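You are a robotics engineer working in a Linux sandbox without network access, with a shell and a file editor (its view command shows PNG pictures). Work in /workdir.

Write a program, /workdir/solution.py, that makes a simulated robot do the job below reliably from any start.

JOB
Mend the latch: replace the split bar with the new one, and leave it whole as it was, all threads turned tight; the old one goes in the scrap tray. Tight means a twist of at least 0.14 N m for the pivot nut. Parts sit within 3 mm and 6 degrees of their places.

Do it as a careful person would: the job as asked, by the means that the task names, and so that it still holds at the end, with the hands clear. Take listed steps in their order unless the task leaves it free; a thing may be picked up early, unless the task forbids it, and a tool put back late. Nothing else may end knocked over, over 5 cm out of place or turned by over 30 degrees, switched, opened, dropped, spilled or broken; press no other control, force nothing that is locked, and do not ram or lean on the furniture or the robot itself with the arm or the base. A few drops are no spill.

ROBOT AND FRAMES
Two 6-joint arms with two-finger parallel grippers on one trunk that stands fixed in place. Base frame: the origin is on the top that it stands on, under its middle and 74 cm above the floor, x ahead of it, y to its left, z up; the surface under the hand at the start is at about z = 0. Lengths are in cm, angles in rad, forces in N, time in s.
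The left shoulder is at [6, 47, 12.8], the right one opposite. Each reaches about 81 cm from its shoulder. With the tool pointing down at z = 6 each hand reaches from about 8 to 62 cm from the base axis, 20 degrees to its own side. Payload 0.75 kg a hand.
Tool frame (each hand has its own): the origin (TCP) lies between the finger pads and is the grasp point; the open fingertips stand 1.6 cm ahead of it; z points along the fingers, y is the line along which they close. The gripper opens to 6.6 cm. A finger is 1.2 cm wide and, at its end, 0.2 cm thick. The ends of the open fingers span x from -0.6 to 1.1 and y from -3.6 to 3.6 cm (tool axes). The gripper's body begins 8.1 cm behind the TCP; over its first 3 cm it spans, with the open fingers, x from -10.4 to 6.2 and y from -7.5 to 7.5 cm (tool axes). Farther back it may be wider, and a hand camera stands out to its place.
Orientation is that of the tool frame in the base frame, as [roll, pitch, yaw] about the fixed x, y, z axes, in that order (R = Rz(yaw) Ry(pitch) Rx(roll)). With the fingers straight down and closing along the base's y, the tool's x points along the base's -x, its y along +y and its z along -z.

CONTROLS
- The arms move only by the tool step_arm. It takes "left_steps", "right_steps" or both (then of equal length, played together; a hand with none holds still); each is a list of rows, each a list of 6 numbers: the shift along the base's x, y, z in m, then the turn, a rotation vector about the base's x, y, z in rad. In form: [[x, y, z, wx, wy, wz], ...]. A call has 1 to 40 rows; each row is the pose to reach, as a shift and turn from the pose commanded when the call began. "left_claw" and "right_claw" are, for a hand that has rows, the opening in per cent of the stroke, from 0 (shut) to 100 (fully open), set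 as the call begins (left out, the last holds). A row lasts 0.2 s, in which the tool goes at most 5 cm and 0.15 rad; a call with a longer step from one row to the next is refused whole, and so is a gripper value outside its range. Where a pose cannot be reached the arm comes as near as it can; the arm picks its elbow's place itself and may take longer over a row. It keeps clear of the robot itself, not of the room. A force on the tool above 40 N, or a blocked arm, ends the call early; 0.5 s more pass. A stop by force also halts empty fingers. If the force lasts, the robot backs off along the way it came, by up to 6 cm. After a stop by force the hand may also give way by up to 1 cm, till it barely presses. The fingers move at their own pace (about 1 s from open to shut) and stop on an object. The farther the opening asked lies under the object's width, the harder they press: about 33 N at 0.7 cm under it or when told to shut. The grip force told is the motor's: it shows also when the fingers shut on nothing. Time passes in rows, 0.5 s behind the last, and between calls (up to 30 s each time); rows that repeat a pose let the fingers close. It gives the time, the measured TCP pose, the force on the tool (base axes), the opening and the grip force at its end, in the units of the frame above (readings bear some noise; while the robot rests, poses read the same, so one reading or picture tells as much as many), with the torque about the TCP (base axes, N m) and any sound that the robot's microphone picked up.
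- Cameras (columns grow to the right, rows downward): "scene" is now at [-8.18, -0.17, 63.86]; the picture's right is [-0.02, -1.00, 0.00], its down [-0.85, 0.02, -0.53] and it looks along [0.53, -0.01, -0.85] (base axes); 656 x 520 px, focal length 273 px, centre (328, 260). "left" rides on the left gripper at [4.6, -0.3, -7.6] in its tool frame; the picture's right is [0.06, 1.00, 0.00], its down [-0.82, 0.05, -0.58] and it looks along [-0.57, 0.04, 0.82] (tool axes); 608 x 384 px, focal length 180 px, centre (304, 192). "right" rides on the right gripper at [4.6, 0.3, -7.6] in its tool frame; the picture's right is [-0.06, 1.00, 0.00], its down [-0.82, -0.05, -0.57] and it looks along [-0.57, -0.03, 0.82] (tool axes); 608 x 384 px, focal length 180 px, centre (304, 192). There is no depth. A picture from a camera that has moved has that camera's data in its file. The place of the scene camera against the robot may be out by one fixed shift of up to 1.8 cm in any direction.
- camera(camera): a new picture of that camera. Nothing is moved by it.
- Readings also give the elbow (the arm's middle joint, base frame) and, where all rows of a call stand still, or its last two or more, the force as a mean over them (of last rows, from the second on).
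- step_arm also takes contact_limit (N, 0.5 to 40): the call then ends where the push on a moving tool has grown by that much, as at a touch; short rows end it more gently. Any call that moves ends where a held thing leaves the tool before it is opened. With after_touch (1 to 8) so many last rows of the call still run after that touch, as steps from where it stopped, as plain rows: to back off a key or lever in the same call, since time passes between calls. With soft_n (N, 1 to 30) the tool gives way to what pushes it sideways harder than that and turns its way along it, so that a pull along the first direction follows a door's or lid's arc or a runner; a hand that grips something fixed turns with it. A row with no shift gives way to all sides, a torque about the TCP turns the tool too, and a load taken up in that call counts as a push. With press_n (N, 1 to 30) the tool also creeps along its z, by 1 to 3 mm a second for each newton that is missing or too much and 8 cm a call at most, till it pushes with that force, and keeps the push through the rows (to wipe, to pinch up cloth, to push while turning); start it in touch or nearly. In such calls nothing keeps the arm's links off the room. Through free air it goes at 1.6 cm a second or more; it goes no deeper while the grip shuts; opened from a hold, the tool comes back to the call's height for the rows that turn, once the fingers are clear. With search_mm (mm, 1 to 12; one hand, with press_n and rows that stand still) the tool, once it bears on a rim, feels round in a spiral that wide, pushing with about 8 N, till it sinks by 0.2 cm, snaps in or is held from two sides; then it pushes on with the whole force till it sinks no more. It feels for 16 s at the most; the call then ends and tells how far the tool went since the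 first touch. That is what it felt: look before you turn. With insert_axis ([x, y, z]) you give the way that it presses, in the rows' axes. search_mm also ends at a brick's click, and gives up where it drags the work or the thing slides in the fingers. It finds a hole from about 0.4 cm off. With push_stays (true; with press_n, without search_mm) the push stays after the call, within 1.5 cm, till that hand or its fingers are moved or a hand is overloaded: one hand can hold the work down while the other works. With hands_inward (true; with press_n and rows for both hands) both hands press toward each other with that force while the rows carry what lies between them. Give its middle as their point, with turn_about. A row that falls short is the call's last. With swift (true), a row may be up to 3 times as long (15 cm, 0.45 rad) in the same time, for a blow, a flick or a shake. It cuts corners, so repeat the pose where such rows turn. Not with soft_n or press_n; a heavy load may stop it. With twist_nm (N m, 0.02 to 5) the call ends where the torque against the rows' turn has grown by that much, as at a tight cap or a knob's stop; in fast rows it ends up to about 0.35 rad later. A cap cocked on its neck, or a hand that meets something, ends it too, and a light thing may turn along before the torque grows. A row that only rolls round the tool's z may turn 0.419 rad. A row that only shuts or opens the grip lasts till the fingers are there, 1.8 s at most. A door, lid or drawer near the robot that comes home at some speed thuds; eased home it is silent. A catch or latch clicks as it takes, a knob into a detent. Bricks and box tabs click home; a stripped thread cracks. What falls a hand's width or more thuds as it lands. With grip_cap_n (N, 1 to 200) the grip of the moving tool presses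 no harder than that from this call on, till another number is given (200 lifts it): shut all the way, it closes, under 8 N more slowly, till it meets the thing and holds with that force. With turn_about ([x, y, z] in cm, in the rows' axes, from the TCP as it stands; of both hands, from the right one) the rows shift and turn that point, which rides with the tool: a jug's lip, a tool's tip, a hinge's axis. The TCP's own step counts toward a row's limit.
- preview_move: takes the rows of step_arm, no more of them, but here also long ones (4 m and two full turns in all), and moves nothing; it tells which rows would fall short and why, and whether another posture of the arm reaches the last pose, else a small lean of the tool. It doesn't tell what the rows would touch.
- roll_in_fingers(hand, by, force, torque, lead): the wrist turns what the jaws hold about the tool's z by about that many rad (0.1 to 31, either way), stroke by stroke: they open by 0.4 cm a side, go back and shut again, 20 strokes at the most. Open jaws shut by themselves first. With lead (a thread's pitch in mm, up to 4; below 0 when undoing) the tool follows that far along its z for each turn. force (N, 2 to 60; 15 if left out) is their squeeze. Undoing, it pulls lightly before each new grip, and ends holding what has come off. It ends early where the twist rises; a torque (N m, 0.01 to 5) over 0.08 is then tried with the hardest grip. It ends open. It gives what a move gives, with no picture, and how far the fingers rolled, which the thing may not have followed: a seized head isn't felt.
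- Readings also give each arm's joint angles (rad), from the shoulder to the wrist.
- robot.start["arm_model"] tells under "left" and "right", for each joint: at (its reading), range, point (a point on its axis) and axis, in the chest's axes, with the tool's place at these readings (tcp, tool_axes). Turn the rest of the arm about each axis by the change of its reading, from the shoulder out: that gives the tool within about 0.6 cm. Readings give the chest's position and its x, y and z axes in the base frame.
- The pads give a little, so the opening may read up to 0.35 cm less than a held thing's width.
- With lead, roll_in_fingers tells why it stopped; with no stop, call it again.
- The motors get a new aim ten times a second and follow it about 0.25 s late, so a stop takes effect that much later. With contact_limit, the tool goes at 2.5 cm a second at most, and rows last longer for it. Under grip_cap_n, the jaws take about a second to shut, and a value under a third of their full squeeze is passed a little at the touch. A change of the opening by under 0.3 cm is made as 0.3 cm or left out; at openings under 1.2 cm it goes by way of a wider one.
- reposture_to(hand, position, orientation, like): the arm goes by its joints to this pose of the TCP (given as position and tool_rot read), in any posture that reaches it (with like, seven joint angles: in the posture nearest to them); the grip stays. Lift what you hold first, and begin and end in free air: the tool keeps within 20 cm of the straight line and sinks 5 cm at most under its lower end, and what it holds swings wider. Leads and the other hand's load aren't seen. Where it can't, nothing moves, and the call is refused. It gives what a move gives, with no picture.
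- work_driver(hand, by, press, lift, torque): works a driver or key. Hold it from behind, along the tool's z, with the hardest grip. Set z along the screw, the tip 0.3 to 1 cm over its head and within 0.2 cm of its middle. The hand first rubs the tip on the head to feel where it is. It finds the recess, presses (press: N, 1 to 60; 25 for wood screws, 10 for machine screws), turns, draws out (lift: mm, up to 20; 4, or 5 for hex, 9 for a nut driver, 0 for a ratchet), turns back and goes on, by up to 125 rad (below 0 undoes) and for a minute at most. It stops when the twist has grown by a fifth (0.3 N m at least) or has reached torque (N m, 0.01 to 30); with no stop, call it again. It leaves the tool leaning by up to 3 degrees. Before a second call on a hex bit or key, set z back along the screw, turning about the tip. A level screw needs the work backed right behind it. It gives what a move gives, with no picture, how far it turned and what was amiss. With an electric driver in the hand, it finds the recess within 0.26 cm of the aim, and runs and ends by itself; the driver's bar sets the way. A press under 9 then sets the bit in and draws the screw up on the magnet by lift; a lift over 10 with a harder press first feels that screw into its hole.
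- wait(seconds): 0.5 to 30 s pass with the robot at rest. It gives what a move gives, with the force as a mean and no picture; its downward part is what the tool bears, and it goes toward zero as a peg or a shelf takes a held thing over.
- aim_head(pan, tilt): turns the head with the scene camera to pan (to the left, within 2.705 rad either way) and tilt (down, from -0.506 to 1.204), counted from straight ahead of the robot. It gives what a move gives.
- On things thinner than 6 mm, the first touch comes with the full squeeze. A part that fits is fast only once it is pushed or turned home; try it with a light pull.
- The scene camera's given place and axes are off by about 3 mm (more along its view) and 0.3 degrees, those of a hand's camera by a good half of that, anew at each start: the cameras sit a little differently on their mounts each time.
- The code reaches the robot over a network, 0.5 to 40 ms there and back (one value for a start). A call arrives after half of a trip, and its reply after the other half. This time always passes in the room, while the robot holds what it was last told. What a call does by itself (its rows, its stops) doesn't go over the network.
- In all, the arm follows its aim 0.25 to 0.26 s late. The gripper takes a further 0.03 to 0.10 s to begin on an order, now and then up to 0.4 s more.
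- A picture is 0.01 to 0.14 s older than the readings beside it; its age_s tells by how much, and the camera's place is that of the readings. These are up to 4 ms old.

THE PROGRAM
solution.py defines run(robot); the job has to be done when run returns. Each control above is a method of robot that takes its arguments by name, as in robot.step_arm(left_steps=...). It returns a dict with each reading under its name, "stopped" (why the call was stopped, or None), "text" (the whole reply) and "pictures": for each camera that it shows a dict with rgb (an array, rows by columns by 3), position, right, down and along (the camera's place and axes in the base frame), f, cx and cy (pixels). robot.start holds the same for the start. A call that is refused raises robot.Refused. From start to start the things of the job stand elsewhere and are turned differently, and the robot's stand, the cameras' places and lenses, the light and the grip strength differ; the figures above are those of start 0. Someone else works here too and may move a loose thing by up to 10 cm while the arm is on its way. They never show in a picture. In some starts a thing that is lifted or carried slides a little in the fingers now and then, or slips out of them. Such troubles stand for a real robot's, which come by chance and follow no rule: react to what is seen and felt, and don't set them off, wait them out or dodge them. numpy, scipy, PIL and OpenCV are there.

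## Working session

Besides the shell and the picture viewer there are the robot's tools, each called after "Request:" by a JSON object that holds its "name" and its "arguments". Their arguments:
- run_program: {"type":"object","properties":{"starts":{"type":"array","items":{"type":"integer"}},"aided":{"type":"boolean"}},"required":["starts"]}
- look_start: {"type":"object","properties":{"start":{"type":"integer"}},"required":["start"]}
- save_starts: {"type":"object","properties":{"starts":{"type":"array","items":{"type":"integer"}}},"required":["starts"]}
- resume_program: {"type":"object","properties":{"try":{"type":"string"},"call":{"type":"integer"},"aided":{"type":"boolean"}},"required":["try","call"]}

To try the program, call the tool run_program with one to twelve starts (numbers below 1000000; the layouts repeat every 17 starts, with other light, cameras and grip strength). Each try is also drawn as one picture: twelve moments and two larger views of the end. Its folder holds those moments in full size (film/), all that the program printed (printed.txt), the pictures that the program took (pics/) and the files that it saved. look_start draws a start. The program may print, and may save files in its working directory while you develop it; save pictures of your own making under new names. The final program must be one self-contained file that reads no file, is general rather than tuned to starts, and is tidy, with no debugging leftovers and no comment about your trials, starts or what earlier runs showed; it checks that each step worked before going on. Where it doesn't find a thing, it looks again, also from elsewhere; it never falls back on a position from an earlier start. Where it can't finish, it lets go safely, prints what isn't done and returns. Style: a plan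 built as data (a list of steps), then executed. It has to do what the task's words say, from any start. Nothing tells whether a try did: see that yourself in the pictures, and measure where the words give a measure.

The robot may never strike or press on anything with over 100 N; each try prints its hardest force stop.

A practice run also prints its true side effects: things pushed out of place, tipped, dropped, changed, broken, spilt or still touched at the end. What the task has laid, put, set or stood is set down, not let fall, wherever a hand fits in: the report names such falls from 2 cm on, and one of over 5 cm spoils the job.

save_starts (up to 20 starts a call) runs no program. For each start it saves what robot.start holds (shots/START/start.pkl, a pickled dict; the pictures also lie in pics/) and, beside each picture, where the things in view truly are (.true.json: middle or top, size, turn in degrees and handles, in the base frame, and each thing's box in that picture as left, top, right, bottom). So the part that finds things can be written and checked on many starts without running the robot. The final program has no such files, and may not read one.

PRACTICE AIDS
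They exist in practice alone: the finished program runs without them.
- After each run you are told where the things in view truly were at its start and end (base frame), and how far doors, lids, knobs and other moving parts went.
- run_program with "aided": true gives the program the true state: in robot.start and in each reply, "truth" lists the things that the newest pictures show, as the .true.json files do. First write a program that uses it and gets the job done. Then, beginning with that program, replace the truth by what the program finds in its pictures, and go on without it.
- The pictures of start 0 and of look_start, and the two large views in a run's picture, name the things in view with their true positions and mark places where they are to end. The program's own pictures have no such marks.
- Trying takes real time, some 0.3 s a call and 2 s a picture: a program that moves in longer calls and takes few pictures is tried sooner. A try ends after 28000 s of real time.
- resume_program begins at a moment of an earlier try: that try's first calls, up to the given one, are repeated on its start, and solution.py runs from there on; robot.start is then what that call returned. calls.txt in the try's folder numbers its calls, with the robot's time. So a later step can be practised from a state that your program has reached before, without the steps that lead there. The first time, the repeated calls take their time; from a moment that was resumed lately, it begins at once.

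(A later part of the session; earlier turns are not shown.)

Request:
{"name": "run_program", "arguments": {"starts": [0,3,6,8,10,11,13,15], "aided": true}}

```text
start 0: the program ran to its end; ended at 781 s after 415 calls; force stops 0; side effects: none; picture: runs/035_start0/film.png
truly, at the start (base frame, cm): new bar middle [30.8, -11.5, 2.0], turned -176.0 degrees; latch staple middle [38.3, 2.0, 3.6], turned -90.0 degrees; latch keeper middle [35.0, -6.6, 3.6], turned -90.0 degrees; pivot nut middle [37.7, 18.0, 4.9], turned -90.0 degrees; split bar middle [37.7, 6.0, 4.2], turned -90.0 degrees; latch scrap top [36.7, -22.0, 0.4], turned -90.0 degrees; scrap tray middle [36.7, -22.0, 1.5], turned -90.0 degrees; latch leaflet middle [59.8, 11.9, 13.3], turned -89.0 degrees; front shoe middle [24.4, 47.1, 2.5], turned -90.0 degrees; shoe spring middle [26.3, 52.9, 1.4], turned -90.0 degrees; shoe spring middle [22.5, 52.9, 1.4], turned -90.0 degrees
truly, at the end (base frame, cm): new bar middle [37.7, 6.0, 4.2], turned -90.0 degrees; latch staple middle [38.3, 2.0, 3.6], turned -90.0 degrees; latch keeper middle [35.0, -6.6, 3.6], turned -90.0 degrees; pivot nut middle [37.7, 18.0, 4.9], turned 133.0 degrees; split bar middle [36.5, -22.0, 2.4], turned 180.0 degrees; latch scrap top [36.7, -22.0, 0.4], turned -90.0 degrees; front shoe middle [24.4, 47.1, 2.5], turned -90.0 degrees; shoe spring middle [22.5, 52.9, 1.4], turned -90.0 degrees; shoe spring middle [26.3, 52.9, 1.4], turned -90.0 degrees; scrap tray middle [36.7, -22.0, 1.5], turned -90.0 degrees
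#84 !! test drop of nut at [33.28 18.37  5.97]
#86 Mishap: the nut slipped out of the left hand
#119 !! test drop of staple at [37.07  2.6   5.86]
#121 Mishap: the staple slipped out of the left hand
#246 !! test drop of staple at [37.22  2.42  5.56]
#248 Mishap: the staple slipped out of the left hand
#318 !! test drop of nut at [33.75 19.95  5.38]
#320 Mishap: the nut slipped out of the left hand
ALL DONE ['heard: snap', '']

start 3: the program ran to its end; ended at 1096 s after 499 calls; force stops 0; side effects: none; picture: runs/035_start3/film.png
truly, at the start (base frame, cm): new bar middle [16.0, -16.4, 2.0], turned 48.0 degrees; latch staple middle [38.3, -18.0, 3.6], turned -90.0 degrees; latch keeper middle [35.0, -26.6, 3.6], turned -90.0 degrees; pivot nut middle [37.7, -2.0, 4.9], turned -90.0 degrees; split bar middle [37.7, -14.0, 4.2], turned -90.0 degrees; latch scrap top [36.7, -42.0, 0.4], turned -90.0 degrees; drum clamp plate middle [24.4, 54.8, 2.2], turned -90.0 degrees; setting plate middle [24.4, 60.0, 2.1], turned -90.0 degrees; shoe spring middle [26.3, 32.9, 1.4], turned -90.0 degrees; shoe spring middle [22.5, 32.9, 1.4], turned -90.0 degrees; front shoe middle [24.4, 27.1, 2.5], turned -90.0 degrees; scrap tray middle [36.7, -42.0, 1.5], turned -90.0 degrees
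truly, at the end (base frame, cm): new bar middle [37.7, -14.0, 4.2], turned -90.0 degrees; latch staple middle [38.3, -18.0, 3.6], turned -90.0 degrees; latch keeper middle [35.0, -26.6, 3.6], turned -90.0 degrees; pivot nut middle [37.7, -2.0, 4.9], turned -129.0 degrees; split bar middle [36.8, -41.7, 2.4], turned 0.0 degrees; latch scrap top [36.7, -41.9, 0.4], turned -90.0 degrees; front shoe middle [24.4, 27.1, 2.5], turned -90.0 degrees; shoe spring middle [22.5, 32.9, 1.4], turned -90.0 degrees; shoe spring middle [26.3, 32.9, 1.4], turned -90.0 degrees; scrap tray middle [36.7, -41.9, 1.5], turned -90.0 degrees; drum clamp plate middle [24.4, 54.8, 2.2], turned -90.0 degrees; setting plate middle [24.4, 60.0, 2.1], turned -90.0 degrees
#20 Mishap: the fingers met something on their way to the nut
#95 !! test drop of nut at [35.48 -0.33  5.74]
#97 Mishap: the nut slipped out of the right hand
#105 Mishap: the leaning nut is not where it was
#117 !! nut went [18.   0.1  1.6] -> [18.2 -0.1  9.4] tilt 94
#119 !! nut went [18.2 -0.1  9.4] -> [25.1  3.   8.5] tilt 7
#126 !! nut went [25.1  3.   8.5] -> [25.3  3.5  1.3] tilt 0
#160 !! test drop of staple at [ 38.8  -17.62   5.32]
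#162 Mishap: the staple slipped out of the right hand
#263 !! test drop of staple at [ 35.18 -17.76   5.72]
#265 Mishap: the staple slipped out of the right hand
#328 !! test drop of nut at [35.64  0.37  5.95]
#330 Mishap: the nut slipped out of the right hand
#345 !! nut went [27.5  3.3  1.6] -> [27.8  3.2  9.5] tilt 94
#347 !! nut went [27.8  3.2  9.5] -> [13.5  3.2 10.2] tilt 95
#352 !! nut went [13.5  3.2 10.2] -> [13.5  4.1  1.6] tilt 93
#355 Mishap: what seemed to be the tipped nut is the nut
#358 Mishap: what seemed to be the nut is the tipped nut
#361 Mishap: what seemed to be the tipped nut is the nut
#364 Mishap: what seemed to be the nut is the tipped nut
#367 Mishap: what seemed to be the tipped nut is the nut
#370 Mishap: what seemed to be the nut is the tipped nut
#373 Mishap: what seemed to be the tipped nut is the nut
#376 Mishap: what seemed to be the nut is the tipped nut
#379 Mishap: what seemed to be the tipped nut is the nut
#382 Mishap: what seemed to be the nut is the tipped nut
#393 !! nut went [13.5  4.1  1.6] -> [13.5  4.   9.1] tilt 92
#395 !! nut went [13.5  4.   9.1] -> [19.2 -0.1  8.3] tilt 8
#402 !! nut went [19.2 -0.1  8.3] -> [19.2 -0.4  1.3] tilt 0
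ALL DONE ['', 'heard: snap']

start 6: the program ran to its end; ended at 768 s after 400 calls; force stops 0; side effects: none; picture: runs/035_start6/film.png
truly, at the start (base frame, cm): new bar middle [12.5, -20.9, 2.0], turned -33.0 degrees; latch staple middle [38.3, -18.0, 3.6], turned -90.0 degrees; latch keeper middle [34.9, -26.6, 3.6], turned -90.0 degrees; pivot nut middle [37.7, -2.0, 4.9], turned -90.0 degrees; split bar middle [37.7, -14.0, 4.2], turned -90.0 degrees; latch scrap top [36.7, -42.0, 0.4], turned -90.0 degrees; scrap tray middle [36.7, -42.0, 1.5], turned -90.0 degrees; drum clamp plate middle [24.4, 54.8, 2.2], turned -90.0 degrees; setting plate middle [24.4, 60.0, 2.1], turned -90.0 degrees; shoe spring middle [26.3, 32.9, 1.4], turned -90.0 degrees; shoe spring middle [22.5, 32.9, 1.4], turned -90.0 degrees; front shoe middle [24.4, 27.1, 2.5], turned -90.0 degrees
truly, at the end (base frame, cm): new bar middle [37.7, -14.0, 4.2], turned -90.0 degrees; latch staple middle [38.3, -18.0, 3.6], turned -90.0 degrees; latch keeper middle [34.9, -26.6, 3.6], turned -90.0 degrees; pivot nut middle [37.7, -2.0, 4.9], turned -108.0 degrees; split bar middle [36.7, -41.7, 2.4], turned 0.0 degrees; latch scrap top [36.7, -42.0, 0.4], turned -90.0 degrees; front shoe middle [24.4, 27.1, 2.5], turned -90.0 degrees; shoe spring middle [22.5, 32.9, 1.4], turned -90.0 degrees; shoe spring middle [26.3, 32.9, 1.4], turned -90.0 degrees; scrap tray middle [36.7, -42.0, 1.5], turned -90.0 degrees; drum clamp plate middle [24.4, 54.8, 2.2], turned -90.0 degrees; setting plate middle [24.4, 60.0, 2.1], turned -90.0 degrees
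#88 !! test drop of nut at [33.63  0.56  5.72]
#90 Mishap: the nut slipped out of the right hand
#133 !! test drop of staple at [ 28.65 -16.     5.89]
#135 Mishap: the staple slipped out of the right hand
#227 !! test drop of staple at [ 34.95 -18.07   5.62]
#229 Mishap: the staple slipped out of the right hand
#292 !! test drop of nut at [36.84 -1.33  6.11]
#294 Mishap: the nut slipped out of the right hand
ALL DONE ['', 'heard: snap']

start 8: the program ran to its end; ended at 820 s after 440 calls; force stops 0; side effects: none; picture: runs/035_start8/film.png
truly, at the start (base frame, cm): new bar middle [19.8, -2.2, 2.0], turned -67.0 degrees; latch staple middle [38.3, -13.0, 3.6], turned -90.0 degrees; latch keeper middle [34.9, -21.6, 3.6], turned -90.0 degrees; pivot nut middle [37.7, 3.0, 4.9], turned -90.0 degrees; split bar middle [37.7, -9.0, 4.2], turned -90.0 degrees; latch scrap top [36.7, -37.0, 0.4], turned -90.0 degrees; shoe spring middle [26.3, 37.9, 1.4], turned -90.0 degrees; shoe spring middle [22.5, 37.9, 1.4], turned -90.0 degrees; front shoe middle [24.4, 32.1, 2.5], turned -90.0 degrees; scrap tray middle [36.7, -37.0, 1.5], turned -90.0 degrees
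truly, at the end (base frame, cm): new bar middle [37.6, -9.0, 4.2], turned -90.0 degrees; latch staple middle [38.3, -13.0, 3.6], turned -90.0 degrees; latch keeper middle [34.9, -21.6, 3.6], turned -90.0 degrees; pivot nut middle [37.7, 3.0, 4.9], turned -115.0 degrees; split bar middle [36.9, -37.2, 2.4], turned 179.0 degrees; latch scrap top [36.7, -37.0, 0.4], turned -90.0 degrees; front shoe middle [24.4, 32.1, 2.5], turned -90.0 degrees; shoe spring middle [26.3, 37.9, 1.4], turned -90.0 degrees; shoe spring middle [22.5, 37.9, 1.4], turned -90.0 degrees; scrap tray middle [36.7, -37.0, 1.5], turned -90.0 degrees; drum clamp plate middle [24.4, 59.8, 2.2], turned -90.0 degrees; setting plate middle [24.4, 65.0, 2.1], turned -90.0 degrees
#85 !! test drop of nut at [35.17  3.44  6.96]
#87 Mishap: the nut slipped out of the left hand
#120 !! test drop of staple at [29.04 -9.33  5.8 ]
#122 Mishap: the staple slipped out of the right hand
#238 !! test drop of staple at [31.06 -9.33  5.13]
#240 Mishap: the staple slipped out of the right hand
#302 !! test drop of nut at [37.05  3.67  5.48]
#306 Mishap: the nut slipped out of the left hand
#323 Mishap: the nut slipped out of the left hand
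#339 Mishap: the nut slipped out of the left hand
ALL DONE ['', 'heard: snap']

start 10: the program ran to its end; ended at 874 s after 329 calls; force stops 0; side effects: none; picture: runs/035_start10/film.png
truly, at the start (base frame, cm): new bar middle [16.6, -9.9, 2.0], turned -56.0 degrees; latch staple middle [38.3, -13.0, 3.6], turned -90.0 degrees; latch keeper middle [35.0, -21.6, 3.6], turned -90.0 degrees; pivot nut middle [37.7, 3.0, 4.9], turned -90.0 degrees; split bar middle [37.7, -9.0, 4.2], turned -90.0 degrees; latch scrap top [36.7, -37.0, 0.4], turned -90.0 degrees; scrap tray middle [36.7, -37.0, 1.5], turned -90.0 degrees; front shoe middle [24.4, 32.1, 2.5], turned -90.0 degrees; latch leaflet middle [61.8, -8.7, 13.3], turned -91.0 degrees; shoe spring middle [26.3, 37.9, 1.4], turned -90.0 degrees; shoe spring middle [22.5, 37.9, 1.4], turned -90.0 degrees
truly, at the end (base frame, cm): new bar middle [16.6, -9.9, 2.0], turned -56.0 degrees; latch staple middle [13.4, 12.8, 1.4], turned 32.0 degrees; latch keeper middle [35.0, -21.6, 3.6], turned -90.0 degrees; split bar middle [37.8, -8.9, 4.2], turned -90.0 degrees; latch scrap top [36.7, -37.0, 0.4], turned -90.0 degrees; front shoe middle [24.4, 32.1, 2.5], turned -90.0 degrees; shoe spring middle [22.5, 37.9, 1.4], turned -90.0 degrees; shoe spring middle [26.3, 37.9, 1.4], turned -90.0 degrees; drum clamp plate middle [24.4, 59.8, 2.2], turned -90.0 degrees; setting plate middle [24.4, 65.0, 2.1], turned -90.0 degrees
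#85 !! test drop of nut at [33.57  4.83  5.78]
#87 Mishap: the nut slipped out of the left hand
#120 !! test drop of staple at [ 29.   -10.52   5.87]
#122 Mishap: the staple slipped out of the right hand
#139 !! staple went [ 24.9 -14.    1.2] -> [ 25.  -14.1   9. ] tilt 91
#141 !! staple went [ 25.  -14.1   9. ] -> [22.3  5.   7.8] tilt 91
#148 !! staple went [22.3  5.   7.8] -> [22.   4.9  4.2] tilt 90
#155 Mishap: the upended staple has moved
#164 !! staple went [22.   4.9  4.2] -> [21.4  4.8 11.7] tilt 90
#166 Mishap: the upended staple did not get through
#168 !! staple went [21.4  4.8 11.7] -> [14.3 -1.1  9.9] tilt 150
#170 !! staple went [14.3 -1.1  9.9] -> [12.5  7.  14.6] tilt 86
#176 !! staple went [12.5  7.  14.6] -> [12.4  6.4  4.2] tilt 90
#185 !! staple went [12.4  6.4  4.2] -> [12.3  6.7 13.7] tilt 89
#187 !! staple went [12.3  6.7 13.7] -> [21.5 13.   8.3] tilt 176
#202 Mishap: the fingers did not get hold of the staple
#210 Mishap: what seemed to be the staple is the upturned staple
#222 !! staple went [22.8 12.3  8.9] -> [23.5 -0.3  9.2] tilt 90
#229 !! staple went [23.5 -0.3  9.2] -> [23.3  0.4  4.2] tilt 90
#239 !! staple went [23.3  0.4  4.2] -> [23.   0.7 11.5] tilt 91
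#241 !! staple went [23.   0.7 11.5] -> [19.2  4.5 12.7] tilt 89
#248 !! staple went [19.2  4.5 12.7] -> [19.9  4.2  4.2] tilt 90
#251 Mishap: the upended staple has moved
#261 !! staple went [19.9  4.2  4.2] -> [19.4  4.3 11.5] tilt 90
#262 Mishap: the upended staple did not get through
#263 !! staple went [19.4  4.3 11.5] -> [13.7  8.   9.6] tilt 153
#265 !! staple went [13.7  8.   9.6] -> [17.7  8.7 14.2] tilt 86
#267 !! staple went [17.7  8.7 14.2] -> [18.8 13.   7.6] tilt 175
#274 !! staple went [18.8 13.   7.6] -> [19.1 12.8  1.4] tilt 180
#276 !! staple went [19.1 12.8  1.4] -> [23.8 12.7  1.4] tilt 180
#276 Mishap: the staple has moved
#286 Mishap: the fingers did not get hold of the staple
#297 Mishap: the fingers did not get hold of the staple
#303 Mishap: what seemed to be the staple is the upturned staple
#315 !! staple went [24.9 12.6  1.4] -> [24.7 12.4  9. ] tilt 179
#317 !! staple went [24.7 12.4  9. ] -> [13.1 12.4  9.4] tilt 178
#322 !! staple went [13.1 12.4  9.4] -> [13.4 12.8  1.4] tilt 180
#328 Mishap: the upturned staple has moved
#329 Not done pull the staple off and lay it aside

start 11: the program ran to its end; ended at 772 s after 395 calls; force stops 0; side effects: none; picture: runs/035_start11/film.png
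truly, at the start (base frame, cm): new bar middle [34.3, 25.3, 2.0], turned 1.0 degrees; latch staple middle [38.3, 2.0, 3.6], turned -90.0 degrees; latch keeper middle [34.9, -6.6, 3.6], turned -90.0 degrees; pivot nut middle [37.7, 18.0, 4.9], turned -90.0 degrees; split bar middle [37.7, 6.0, 4.2], turned -90.0 degrees; latch scrap top [35.2, -15.7, 0.4], turned 93.0 degrees; scrap tray middle [35.2, -15.7, 1.5], turned 93.0 degrees; latch leaflet middle [62.5, 6.9, 13.3], turned -87.0 degrees; front shoe middle [24.4, 47.1, 2.5], turned -90.0 degrees; shoe spring middle [26.3, 52.9, 1.4], turned -90.0 degrees; shoe spring middle [22.5, 52.9, 1.4], turned -90.0 degrees
truly, at the end (base frame, cm): new bar middle [37.6, 6.1, 4.2], turned -90.0 degrees; latch staple middle [38.3, 2.0, 3.6], turned -90.0 degrees; latch keeper middle [34.9, -6.6, 3.6], turned -90.0 degrees; pivot nut middle [37.7, 18.0, 4.9], turned -128.0 degrees; split bar middle [35.7, -15.6, 2.4], turned -177.0 degrees; latch scrap top [35.2, -15.7, 0.4], turned 93.0 degrees; front shoe middle [24.4, 47.1, 2.5], turned -90.0 degrees; shoe spring middle [26.3, 52.9, 1.4], turned -90.0 degrees; shoe spring middle [22.5, 52.9, 1.4], turned -90.0 degrees; scrap tray middle [35.2, -15.7, 1.5], turned 93.0 degrees
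#84 !! test drop of nut at [34.78 19.71  5.73]
#86 Mishap: the nut slipped out of the left hand
#94 !! nut went [23.1 17.7  1.3] -> [23.8 11.3  1.3] tilt 0
#94 Mishap: the nut has moved
#121 !! test drop of staple at [31.63  5.44  5.92]
#123 Mishap: the staple slipped out of the left hand
#238 !! test drop of staple at [33.38  2.52  5.6 ]
#240 Mishap: the staple slipped out of the left hand
#306 !! test drop of nut at [32.24 20.68  5.42]
#308 Mishap: the nut slipped out of the left hand
ALL DONE ['heard: snap', '']

start 13: the program ran to its end; ended at 410 s after 211 calls; force stops 0; side effects: none; picture: runs/035_start13/film.png
truly, at the start (base frame, cm): new bar middle [18.4, 14.3, 2.0], turned 51.0 degrees; latch staple middle [38.3, 2.0, 3.6], turned -90.0 degrees; latch keeper middle [34.9, -6.6, 3.6], turned -90.0 degrees; pivot nut middle [37.7, 18.0, 4.9], turned -90.0 degrees; split bar middle [37.7, 6.0, 4.2], turned -90.0 degrees; latch scrap top [36.7, -22.0, 0.4], turned -90.0 degrees; scrap tray middle [36.7, -22.0, 1.5], turned -90.0 degrees; latch leaflet middle [58.6, 8.1, 13.3], turned -82.0 degrees; front shoe middle [24.4, 47.1, 2.5], turned -90.0 degrees; shoe spring middle [26.3, 52.9, 1.4], turned -90.0 degrees; shoe spring middle [22.5, 52.9, 1.4], turned -90.0 degrees
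truly, at the end (base frame, cm): new bar middle [18.4, 14.3, 2.0], turned 51.0 degrees; latch staple middle [17.0, 0.6, 1.4], turned -8.0 degrees; latch keeper middle [34.9, -6.6, 3.6], turned -90.0 degrees; pivot nut middle [33.2, 20.4, 3.5], turned 9.0 degrees; split bar middle [37.7, 6.0, 4.2], turned -90.0 degrees; front shoe middle [24.4, 47.1, 2.5], turned -90.0 degrees; scrap tray middle [36.7, -22.0, 1.5], turned -90.0 degrees; shoe spring middle [26.3, 52.9, 1.4], turned -90.0 degrees; latch leaflet middle [58.6, 8.1, 13.3], turned -82.0 degrees; drum clamp plate middle [24.4, 74.8, 2.2], turned -90.0 degrees
#83 !! test drop of nut at [33.16 19.06  5.73]
#85 Mishap: the nut slipped out of the left hand
#116 !! test drop of staple at [32.86  3.72  6.1 ]
#118 Mishap: the staple slipped out of the left hand
#127 Mishap: what seemed to be the staple is the upturned staple
#136 !! staple went [27.   7.3  1.4] -> [27.   7.4  9. ] tilt 179
#138 !! staple went [27.   7.4  9. ] -> [23.7  4.5  9.3] tilt 179
#143 !! staple went [23.7  4.5  9.3] -> [23.5  4.8  1.4] tilt 180
#152 !! staple went [23.5  4.8  1.4] -> [24.   4.7 10. ] tilt 177
#154 !! staple went [24.   4.7 10. ] -> [18.3  1.8  7. ] tilt 94
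#163 !! staple went [18.3  1.8  7. ] -> [18.   2.2  4.2] tilt 90
#171 !! staple went [18.   2.2  4.2] -> [18.1  2.3 11.9] tilt 90
#173 Mishap: the upended staple did not get through
#174 !! staple went [18.1  2.3 11.9] -> [14.9 -2.5  9.6] tilt 20
#176 !! staple went [14.9 -2.5  9.6] -> [15.9 -7.3 12.3] tilt 88
#183 !! staple went [15.9 -7.3 12.3] -> [15.8 -7.6  4.2] tilt 90
#192 !! staple went [15.8 -7.6  4.2] -> [15.7 -7.5 11.9] tilt 90
#194 !! staple went [15.7 -7.5 11.9] -> [17.1 -0.2  8.4] tilt 4
#203 Mishap: the right hand did not get back
#204 Mishap: the right hand did not get back
#205 Mishap: the right hand did not get back
#206 Mishap: the right hand did not get back
#207 Mishap: the right hand did not get back
#208 Mishap: the right hand did not get back
#209 Mishap: the right hand did not get back
#210 Mishap: the right hand did not get back
#211 Mishap: the right hand did not get back
#211 Not done pull the staple off and lay it aside

start 15: the program ran to its end; ended at 636 s after 249 calls; force stops 0; side effects: none; picture: runs/035_start15/film.png
truly, at the start (base frame, cm): new bar middle [18.9, 12.7, 2.0], turned -54.0 degrees; latch staple middle [38.3, 2.0, 3.6], turned -90.0 degrees; latch keeper middle [34.9, -6.6, 3.6], turned -90.0 degrees; pivot nut middle [37.7, 18.0, 4.9], turned -90.0 degrees; split bar middle [37.7, 6.0, 4.2], turned -90.0 degrees; latch scrap top [36.7, -22.0, 0.4], turned -90.0 degrees; scrap tray middle [36.7, -22.0, 1.5], turned -90.0 degrees; latch leaflet middle [57.0, 14.6, 13.3], turned -89.0 degrees; front shoe middle [24.4, 47.1, 2.5], turned -90.0 degrees; shoe spring middle [26.3, 52.9, 1.4], turned -90.0 degrees; shoe spring middle [22.5, 52.9, 1.4], turned -90.0 degrees
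truly, at the end (base frame, cm): new bar middle [18.9, 12.7, 2.0], turned -54.0 degrees; latch staple middle [14.1, -3.1, 1.4], turned -92.0 degrees; latch keeper middle [34.9, -6.6, 3.6], turned -90.0 degrees; split bar middle [37.7, 6.1, 4.2], turned -90.0 degrees; latch scrap top [36.7, -22.0, 0.4], turned -90.0 degrees; scrap tray middle [36.7, -22.0, 1.5], turned -90.0 degrees
#80 !! test drop of nut at [33.52 17.78  6.12]
#82 Mishap: the nut slipped out of the left hand
#115 !! test drop of staple at [38.45  1.69  5.02]
#117 Mishap: the staple slipped out of the left hand
#128 Mishap: the fingers did not get hold of the staple
#132 !! staple went [38.3  3.6  4.2] -> [38.3  3.5  4.8] tilt 86
#132 Mishap: what seemed to be the staple is the tipped staple
#142 !! staple went [38.3  3.5  4.8] -> [38.3  3.6  8.8] tilt 93
#144 !! staple went [38.3  3.6  8.8] -> [18.9 -3.5  7.6] tilt 90
#154 !! staple went [18.9 -3.5  7.6] -> [18.5 -3.7  4.2] tilt 90
#164 !! staple went [18.5 -3.7  4.2] -> [18.4 -3.6 11.7] tilt 90
#165 Mishap: the upended staple did not get through
#166 !! staple went [18.4 -3.6 11.7] -> [13.4  2.9  9.9] tilt 29
#167 Mishap: the upended staple did not get through
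#169 Mishap: the upended staple did not get through
#172 !! staple went [13.3  2.9 10. ] -> [15.7  1.1 11.8] tilt 95
#179 !! staple went [15.7  1.1 11.8] -> [15.3  0.6  4.2] tilt 90
#182 Mishap: the upended staple has moved
#191 !! staple went [15.3  0.6  4.2] -> [15.2  0.5 11.6] tilt 91
#193 !! staple went [15.2  0.5 11.6] -> [22.8 -7.2 12.7] tilt 89
#198 !! staple went [22.8 -7.2 12.7] -> [22.6 -8.   4.2] tilt 90
#201 Mishap: the upended staple has moved
#206 Mishap: the upended staple has moved
#215 Mishap: the upended staple has moved
#221 Mishap: the upended staple has moved
#230 !! staple went [22.6 -8.   4.2] -> [22.4 -7.7 11.1] tilt 94
#232 !! staple went [22.4 -7.7 11.1] -> [13.2 -2.9  8.3] tilt 175
#238 !! staple went [13.2 -2.9  8.3] -> [14.1 -3.1  1.4] tilt 180
#248 Mishap: the fingers did not get hold of the staple
#249 Not done pull the staple off and lay it aside
```

```bash
cd /workdir && ls && ls dev src runs | head -120 && cp -r src dev/src_v35 && wc -l src/*.py
```

```text
dev
pics
runs
shots
solution.py
src
start0
v
dev:
ba.py
ba_poses.pkl
bm.py
board_fits.pkl
build.py
cand.py
cmpfit.py
crops.py
diffimg.py
droop.py
drops.py
e1.py
e2.py
e3.py
e4.py
e5.py
e6.py
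e7.py
ed.py
final_v31.py
full.py
harness.py
hole.py
id.py
id2.py
id3.py
l.py
lib0.py
mont.py
n1.py
refit.py
s.sh
s1.py
s2.py
shoves.py
show.py
sp.py
spv.py
sq.py
sq2.py
src_old1
src_v24
src_v28
src_v30
src_v33
t1.py
t10.py
t11.py
t12.py
t13.py
t2.py
t3.py
t4.py
t5.py
t6.py
t7.py
t8.py
t9.py
topple.py
undo.py
vt.py
x1.py
x2.py
x3.py
x4.py
x5.py
x6.py
x7.py
x8.py
x9.py
z1.py

runs:
002_start0
003_start0
004_start0
005_start0
006_start0
007_start0
008_start0
008_start1
009_start1
010_start1
011_start1
012_start1
013_start1
014_start1
015_start1
016_start1
017_start1
018_start1
019_start1
020_start1
021_start1
022_start2
022_start3
023_start10
023_start11
023_start4
023_start5
023_start6
023_start7
023_start8
023_start9
024_start10
024_start12
024_start13
024_start14
024_start15
024_start16
024_start17
024_start18
024_start19
024_start6
024_start8
024_start9
025_start14
025_start15
025_start18
   79 src/a_head.py
  138 src/b_models.py
  307 src/c_vision.py
  232 src/d_arms.py
  320 src/e_bench.py
  152 src/f_routes.py
  271 src/g_skills.py
  222 src/h_plan.py
 1721 total
```

```bash
cd /workdir && cat src/a_head.py src/b_models.py
```

```text
"""Mend the door latch: swap the split bar for the new one.

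Lengths are in cm and angles in rad. A pose is a 4x4 matrix in the base frame.
The arms' readings are too coarse for the fits, so solid models of the parts
are laid over the pictures: the latch board tells where a hand truly is, and a
part's outline tells how it lies on the bench or in the fingers.
"""
from collections import namedtuple

import cv2
import numpy as np
from scipy.ndimage import binary_dilation
from scipy.spatial import ConvexHull
from scipy.spatial.transform import Rotation

DEG = np.pi / 180
UP = np.array([0.0, 0.0, 1.0])


# ---------------------------------------------------------------- poses

def pose(position=(0, 0, 0), rotation=None):
    result = np.eye(4)
    result[:3, 3] = position
    if rotation is not None:
        result[:3, :3] = rotation
    return result


def rotation(vector):
    return Rotation.from_rotvec(vector).as_matrix()


def rotvec(matrix):
    return Rotation.from_matrix(matrix[:3, :3]).as_rotvec()


def flat(x, y, z=0.0, yaw=0.0):
    """An upright pose."""
    return pose((x, y, z), rotation(UP * yaw))


def inverse(frame):
    return pose(-frame[:3, :3].T @ frame[:3, 3], frame[:3, :3].T)


def apply(frame, points):
    return np.asarray(points, float) @ frame[:3, :3].T + frame[:3, 3]


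def shifted(frame, shift):
    return pose(shift) @ frame


def raised(frame, height):
    """The pose lifted to at least this height."""
    return shifted(frame, UP * max(0, height - frame[2, 3]))


def turned(frame, vector, about):
    """The pose turned by a rotation vector about a point."""
    return pose(about, rotation(vector)) @ pose(-np.asarray(about, float)) @ frame


def heading(frame):
    return np.arctan2(frame[1, 0], frame[0, 0])


def tilt(frame):
    return np.arccos(np.clip(frame[2, 2], -1, 1))


def wrap(angle):
    return (angle + np.pi) % (2 * np.pi) - np.pi


def norm(vector):
    return float(np.linalg.norm(vector))


# ---------------------------------------------------------------- models

# Colours of level faces against the bench: log brightness, log red/green, log green/blue.
COLOURS = {
    "plank": (0.55, -0.06, -0.05),
    "walnut": (-0.2, 0.08, -0.05),
    "beech": (0.2, 0.12, 0.2),
    "dowel": (-0.15, 0.16, 0.25),
    "grey": (0.1, -0.11, -0.15),
    "steel": (0.3, -0.07, -0.08),
    "red": (-0.3, 0.62, -0.1),
    "finger": (-1.0, -0.09, -0.15),
}
SIDE_SHADE = np.array([-0.9, 0.04, 0.08])
CHANNEL_WEIGHT = np.array([1.0, 4.0, 4.0])
WALNUT_MIX = np.array([[0.2, 0], [0, 5], [0, -5]])  # mainly its purple tinge, which no ground has


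class Solid:
    """A convex piece of a thing, with points spread along its edges."""

    def __init__(self, corners, colour, spacing=0.25, traced=True):
        self.corners = np.asarray(corners, float)
        self.colour = colour
        hull = ConvexHull(self.corners)
        self.planes, face = np.unique(hull.equations.round(5), axis=0, return_inverse=True)
        self.centre = self.corners.mean(0)
        self.radius = np.linalg.norm(self.corners - self.centre, axis=1).max()
        rows = []
        for i, j in np.ndindex(hull.neighbors.shape if traced else (0, 0)):
            one, other = face[i], face[hull.neighbors[i, j]]
            if one < other:
                a, b = self.corners[np.delete(hull.simplices[i], j)]
                count = max(1, round(norm(b - a) / spacing))
                rows += [[*(a + (b - a) * (k + 0.5) / count), *((b - a) / count),
                          *self.planes[one, :3], *self.planes[other, :3]] for k in range(count)]
        self.edges = np.array(rows).reshape(-1, 4, 3)


def box(xs, ys, zs, colour, **options):
    return Solid([(x, y, z) for x in xs for y in ys for z in zs], colour, **options)


def lathe(x, y, profile, colour, sides=20, **options):
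    """An upright round piece; the profile lists (height, radius)."""
    angles = np.arange(sides) * 2 * np.pi / sides
    return Solid([(x + r * np.cos(a), y + r * np.sin(a), z) for z, r in profile for a in angles],
                 colour, **options)


class Model:
    """The solids of a thing, and dark seams on it as pairs of end points."""

    def __init__(self, solids, seams=()):
        self.solids = solids
        self.corners = np.vstack([solid.corners for solid in solids])
        rows = []
        for a, b in np.array(seams, float):
            count = round(norm(b - a) / 0.35)
            rows += [[a + (b - a) * (k + 0.5) / count, (b - a) / count] for k in range(count)]
        self.seams = np.array(rows).reshape(-1, 2, 3)


BAR_TOP = 1.48
KNOB = (0, -10.4)


def bar_model(colour):
    return Model([box((-1.4, 1.4), (-25.5, 1.5), (0, BAR_TOP), colour, spacing=0.35),
                  lathe(*KNOB, [(BAR_TOP, 0.65), (2.2, 0.65)], colour, 12),
                  lathe(*KNOB, [(2.2, 0.65), (3.3, 1.2), (4.0, 0.9)], colour)])


def lying(corners, turn):
    """The pose in which a thing rests in the middle of the origin, once turned by a rotation vector."""
    corners = corners @ rotation(turn).T
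    low, high = corners.min(0), corners.max(0)
    return pose(-np.append((low + high)[:2] / 2, low[2]), rotation(turn))


def fallen_model(solids, turn):
    place = lying(Model(solids).corners, turn)
    return Model([Solid(apply(place, solid.corners), solid.colour) for solid in solids])


def tray_model():
    rim = [(x * 3.6 + 1.4 * np.cos(a), y * 13.6 + 1.4 * np.sin(a))
           for turn, (x, y) in enumerate(((1, 1), (-1, 1), (-1, -1), (1, -1)))
           for a in (turn + np.array([0, 0.5, 1])) * np.pi / 2]
    walls = [Solid([(x * scale, y * scale, z) for x, y in (rim[k - 1], rim[k]) for z in (0, 3)
                    for scale in (1, 0.99)], "red", spacing=0.6) for k in range(len(rim))]
    return Model(walls + [Solid([(x, y, z) for x, y in rim for z in (0, 0.4)], "red", traced=False)])


# The board's origin is under the stud and the bars' in their holes; the latch points along -y.
MODELS = {
    "board": Model(
        [box((-7.47, 7.47), (-27, 5.5), (0, 2.2), "plank", spacing=0.35),
         box((-5.85, -1.42), (-25.8, -23.45), (2.2, 4.87), "walnut"),
         box((-5.85, 0.4), (-25.8, -23.45), (3.88, 4.87), "walnut"),
         lathe(-2.48, -16, [(2.2, 0.36), (3.35, 0.36)], "dowel", 12),
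         lathe(3.72, -16, [(2.2, 0.36), (3.35, 0.36)], "dowel", 12),
         lathe(0, 0, [(2.2, 0.4), (4.7, 0.4)], "steel", 12, traced=False)],
        [((-7.3, y, 2.2), (7.3, y, 2.2)) for y in (-3.66, -12.86, -22.13)]),
    "tray": tray_model(),
    "old bar": bar_model("grey"),
    "new bar": bar_model("beech"),
    "staple": Model([box((-4.17, 4.17), (-1.18, 1.18), (1.7, 2.7), "walnut"),
                     box((-4.17, -2.0), (-1.18, 1.18), (0, 2.7), "walnut"),
                     box((2.1, 4.17), (-1.18, 1.18), (0, 2.7), "walnut")]),
    "nut": Model([lathe(0, 0, [(0, 1.88), (0.35, 1.88), (2.1, 1.62), (2.5, 1.34)], "walnut", 32)]),
}

# A part that has fallen over counts as a thing of its own; turning its +x side up leads toward upright.
# Each has: how it is turned in degrees, where to pinch it, and how many headings look much alike.
Fallen = namedtuple("Fallen", "part turn pinch headings")
FALLEN = {
    "tipped staple": Fallen("staple", (90, 0, 0), (3.1, 0, 1.6), 2),
    "upended staple": Fallen("staple", (0, 90, 0), (0.3, 0, 7.3), 4),
    "upturned staple": Fallen("staple", (0, 180, 0), (3.1, 0, 1.7), 1),
    "tipped nut": Fallen("nut", (0, 95, 0), (0.3, 0, 1.8), 6),
    "leaning nut": Fallen("nut", (0, 126, 0), (0.4, 0, 1.7), 6),
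    "upturned nut": Fallen("nut", (0, 180, 0), (0.2, 0, 1.7), 1),
}
SIDE_VIEWS = {"staple": MODELS["staple"].solids,
              "nut": [lathe(0, 0, [(0, 1.88), (0.35, 1.88)], "walnut"),
                      lathe(0, 0, [(0.35, 1.58), (2.1, 1.6), (2.5, 1.28)], "walnut")]}
MODELS.update({name: fallen_model(SIDE_VIEWS[form.part], np.multiply(form.turn, DEG))
               for name, form in FALLEN.items()})

FINGER_OUTLINE = [(0.7, 0, 1.8), (-0.7, 0, 1.8), (0.7, 0.3, 1.8), (-0.7, 0.3, 1.8),
                  (-3.1, 0.6, -5.2), (-3.1, 3.0, -5.2), (2.1, 2.5, -3.6), (1.5, 0.5, -3.6)]
KNUCKLE_OUTLINE = [(x, y, z) for y in (0.6, 3.4) for x, z in
                   ((2.2, -3.4), (2.7, -4.5), (2.4, -5.8), (1.4, -7.5), (-2.6, -7.5), (-2.6, -5))]
FINGERS = {side: Model([Solid(np.array(outline) * (1, side, 1), "finger", traced=False)
                        for outline in (FINGER_OUTLINE, KNUCKLE_OUTLINE)]) for side in (-1, 1)}
```

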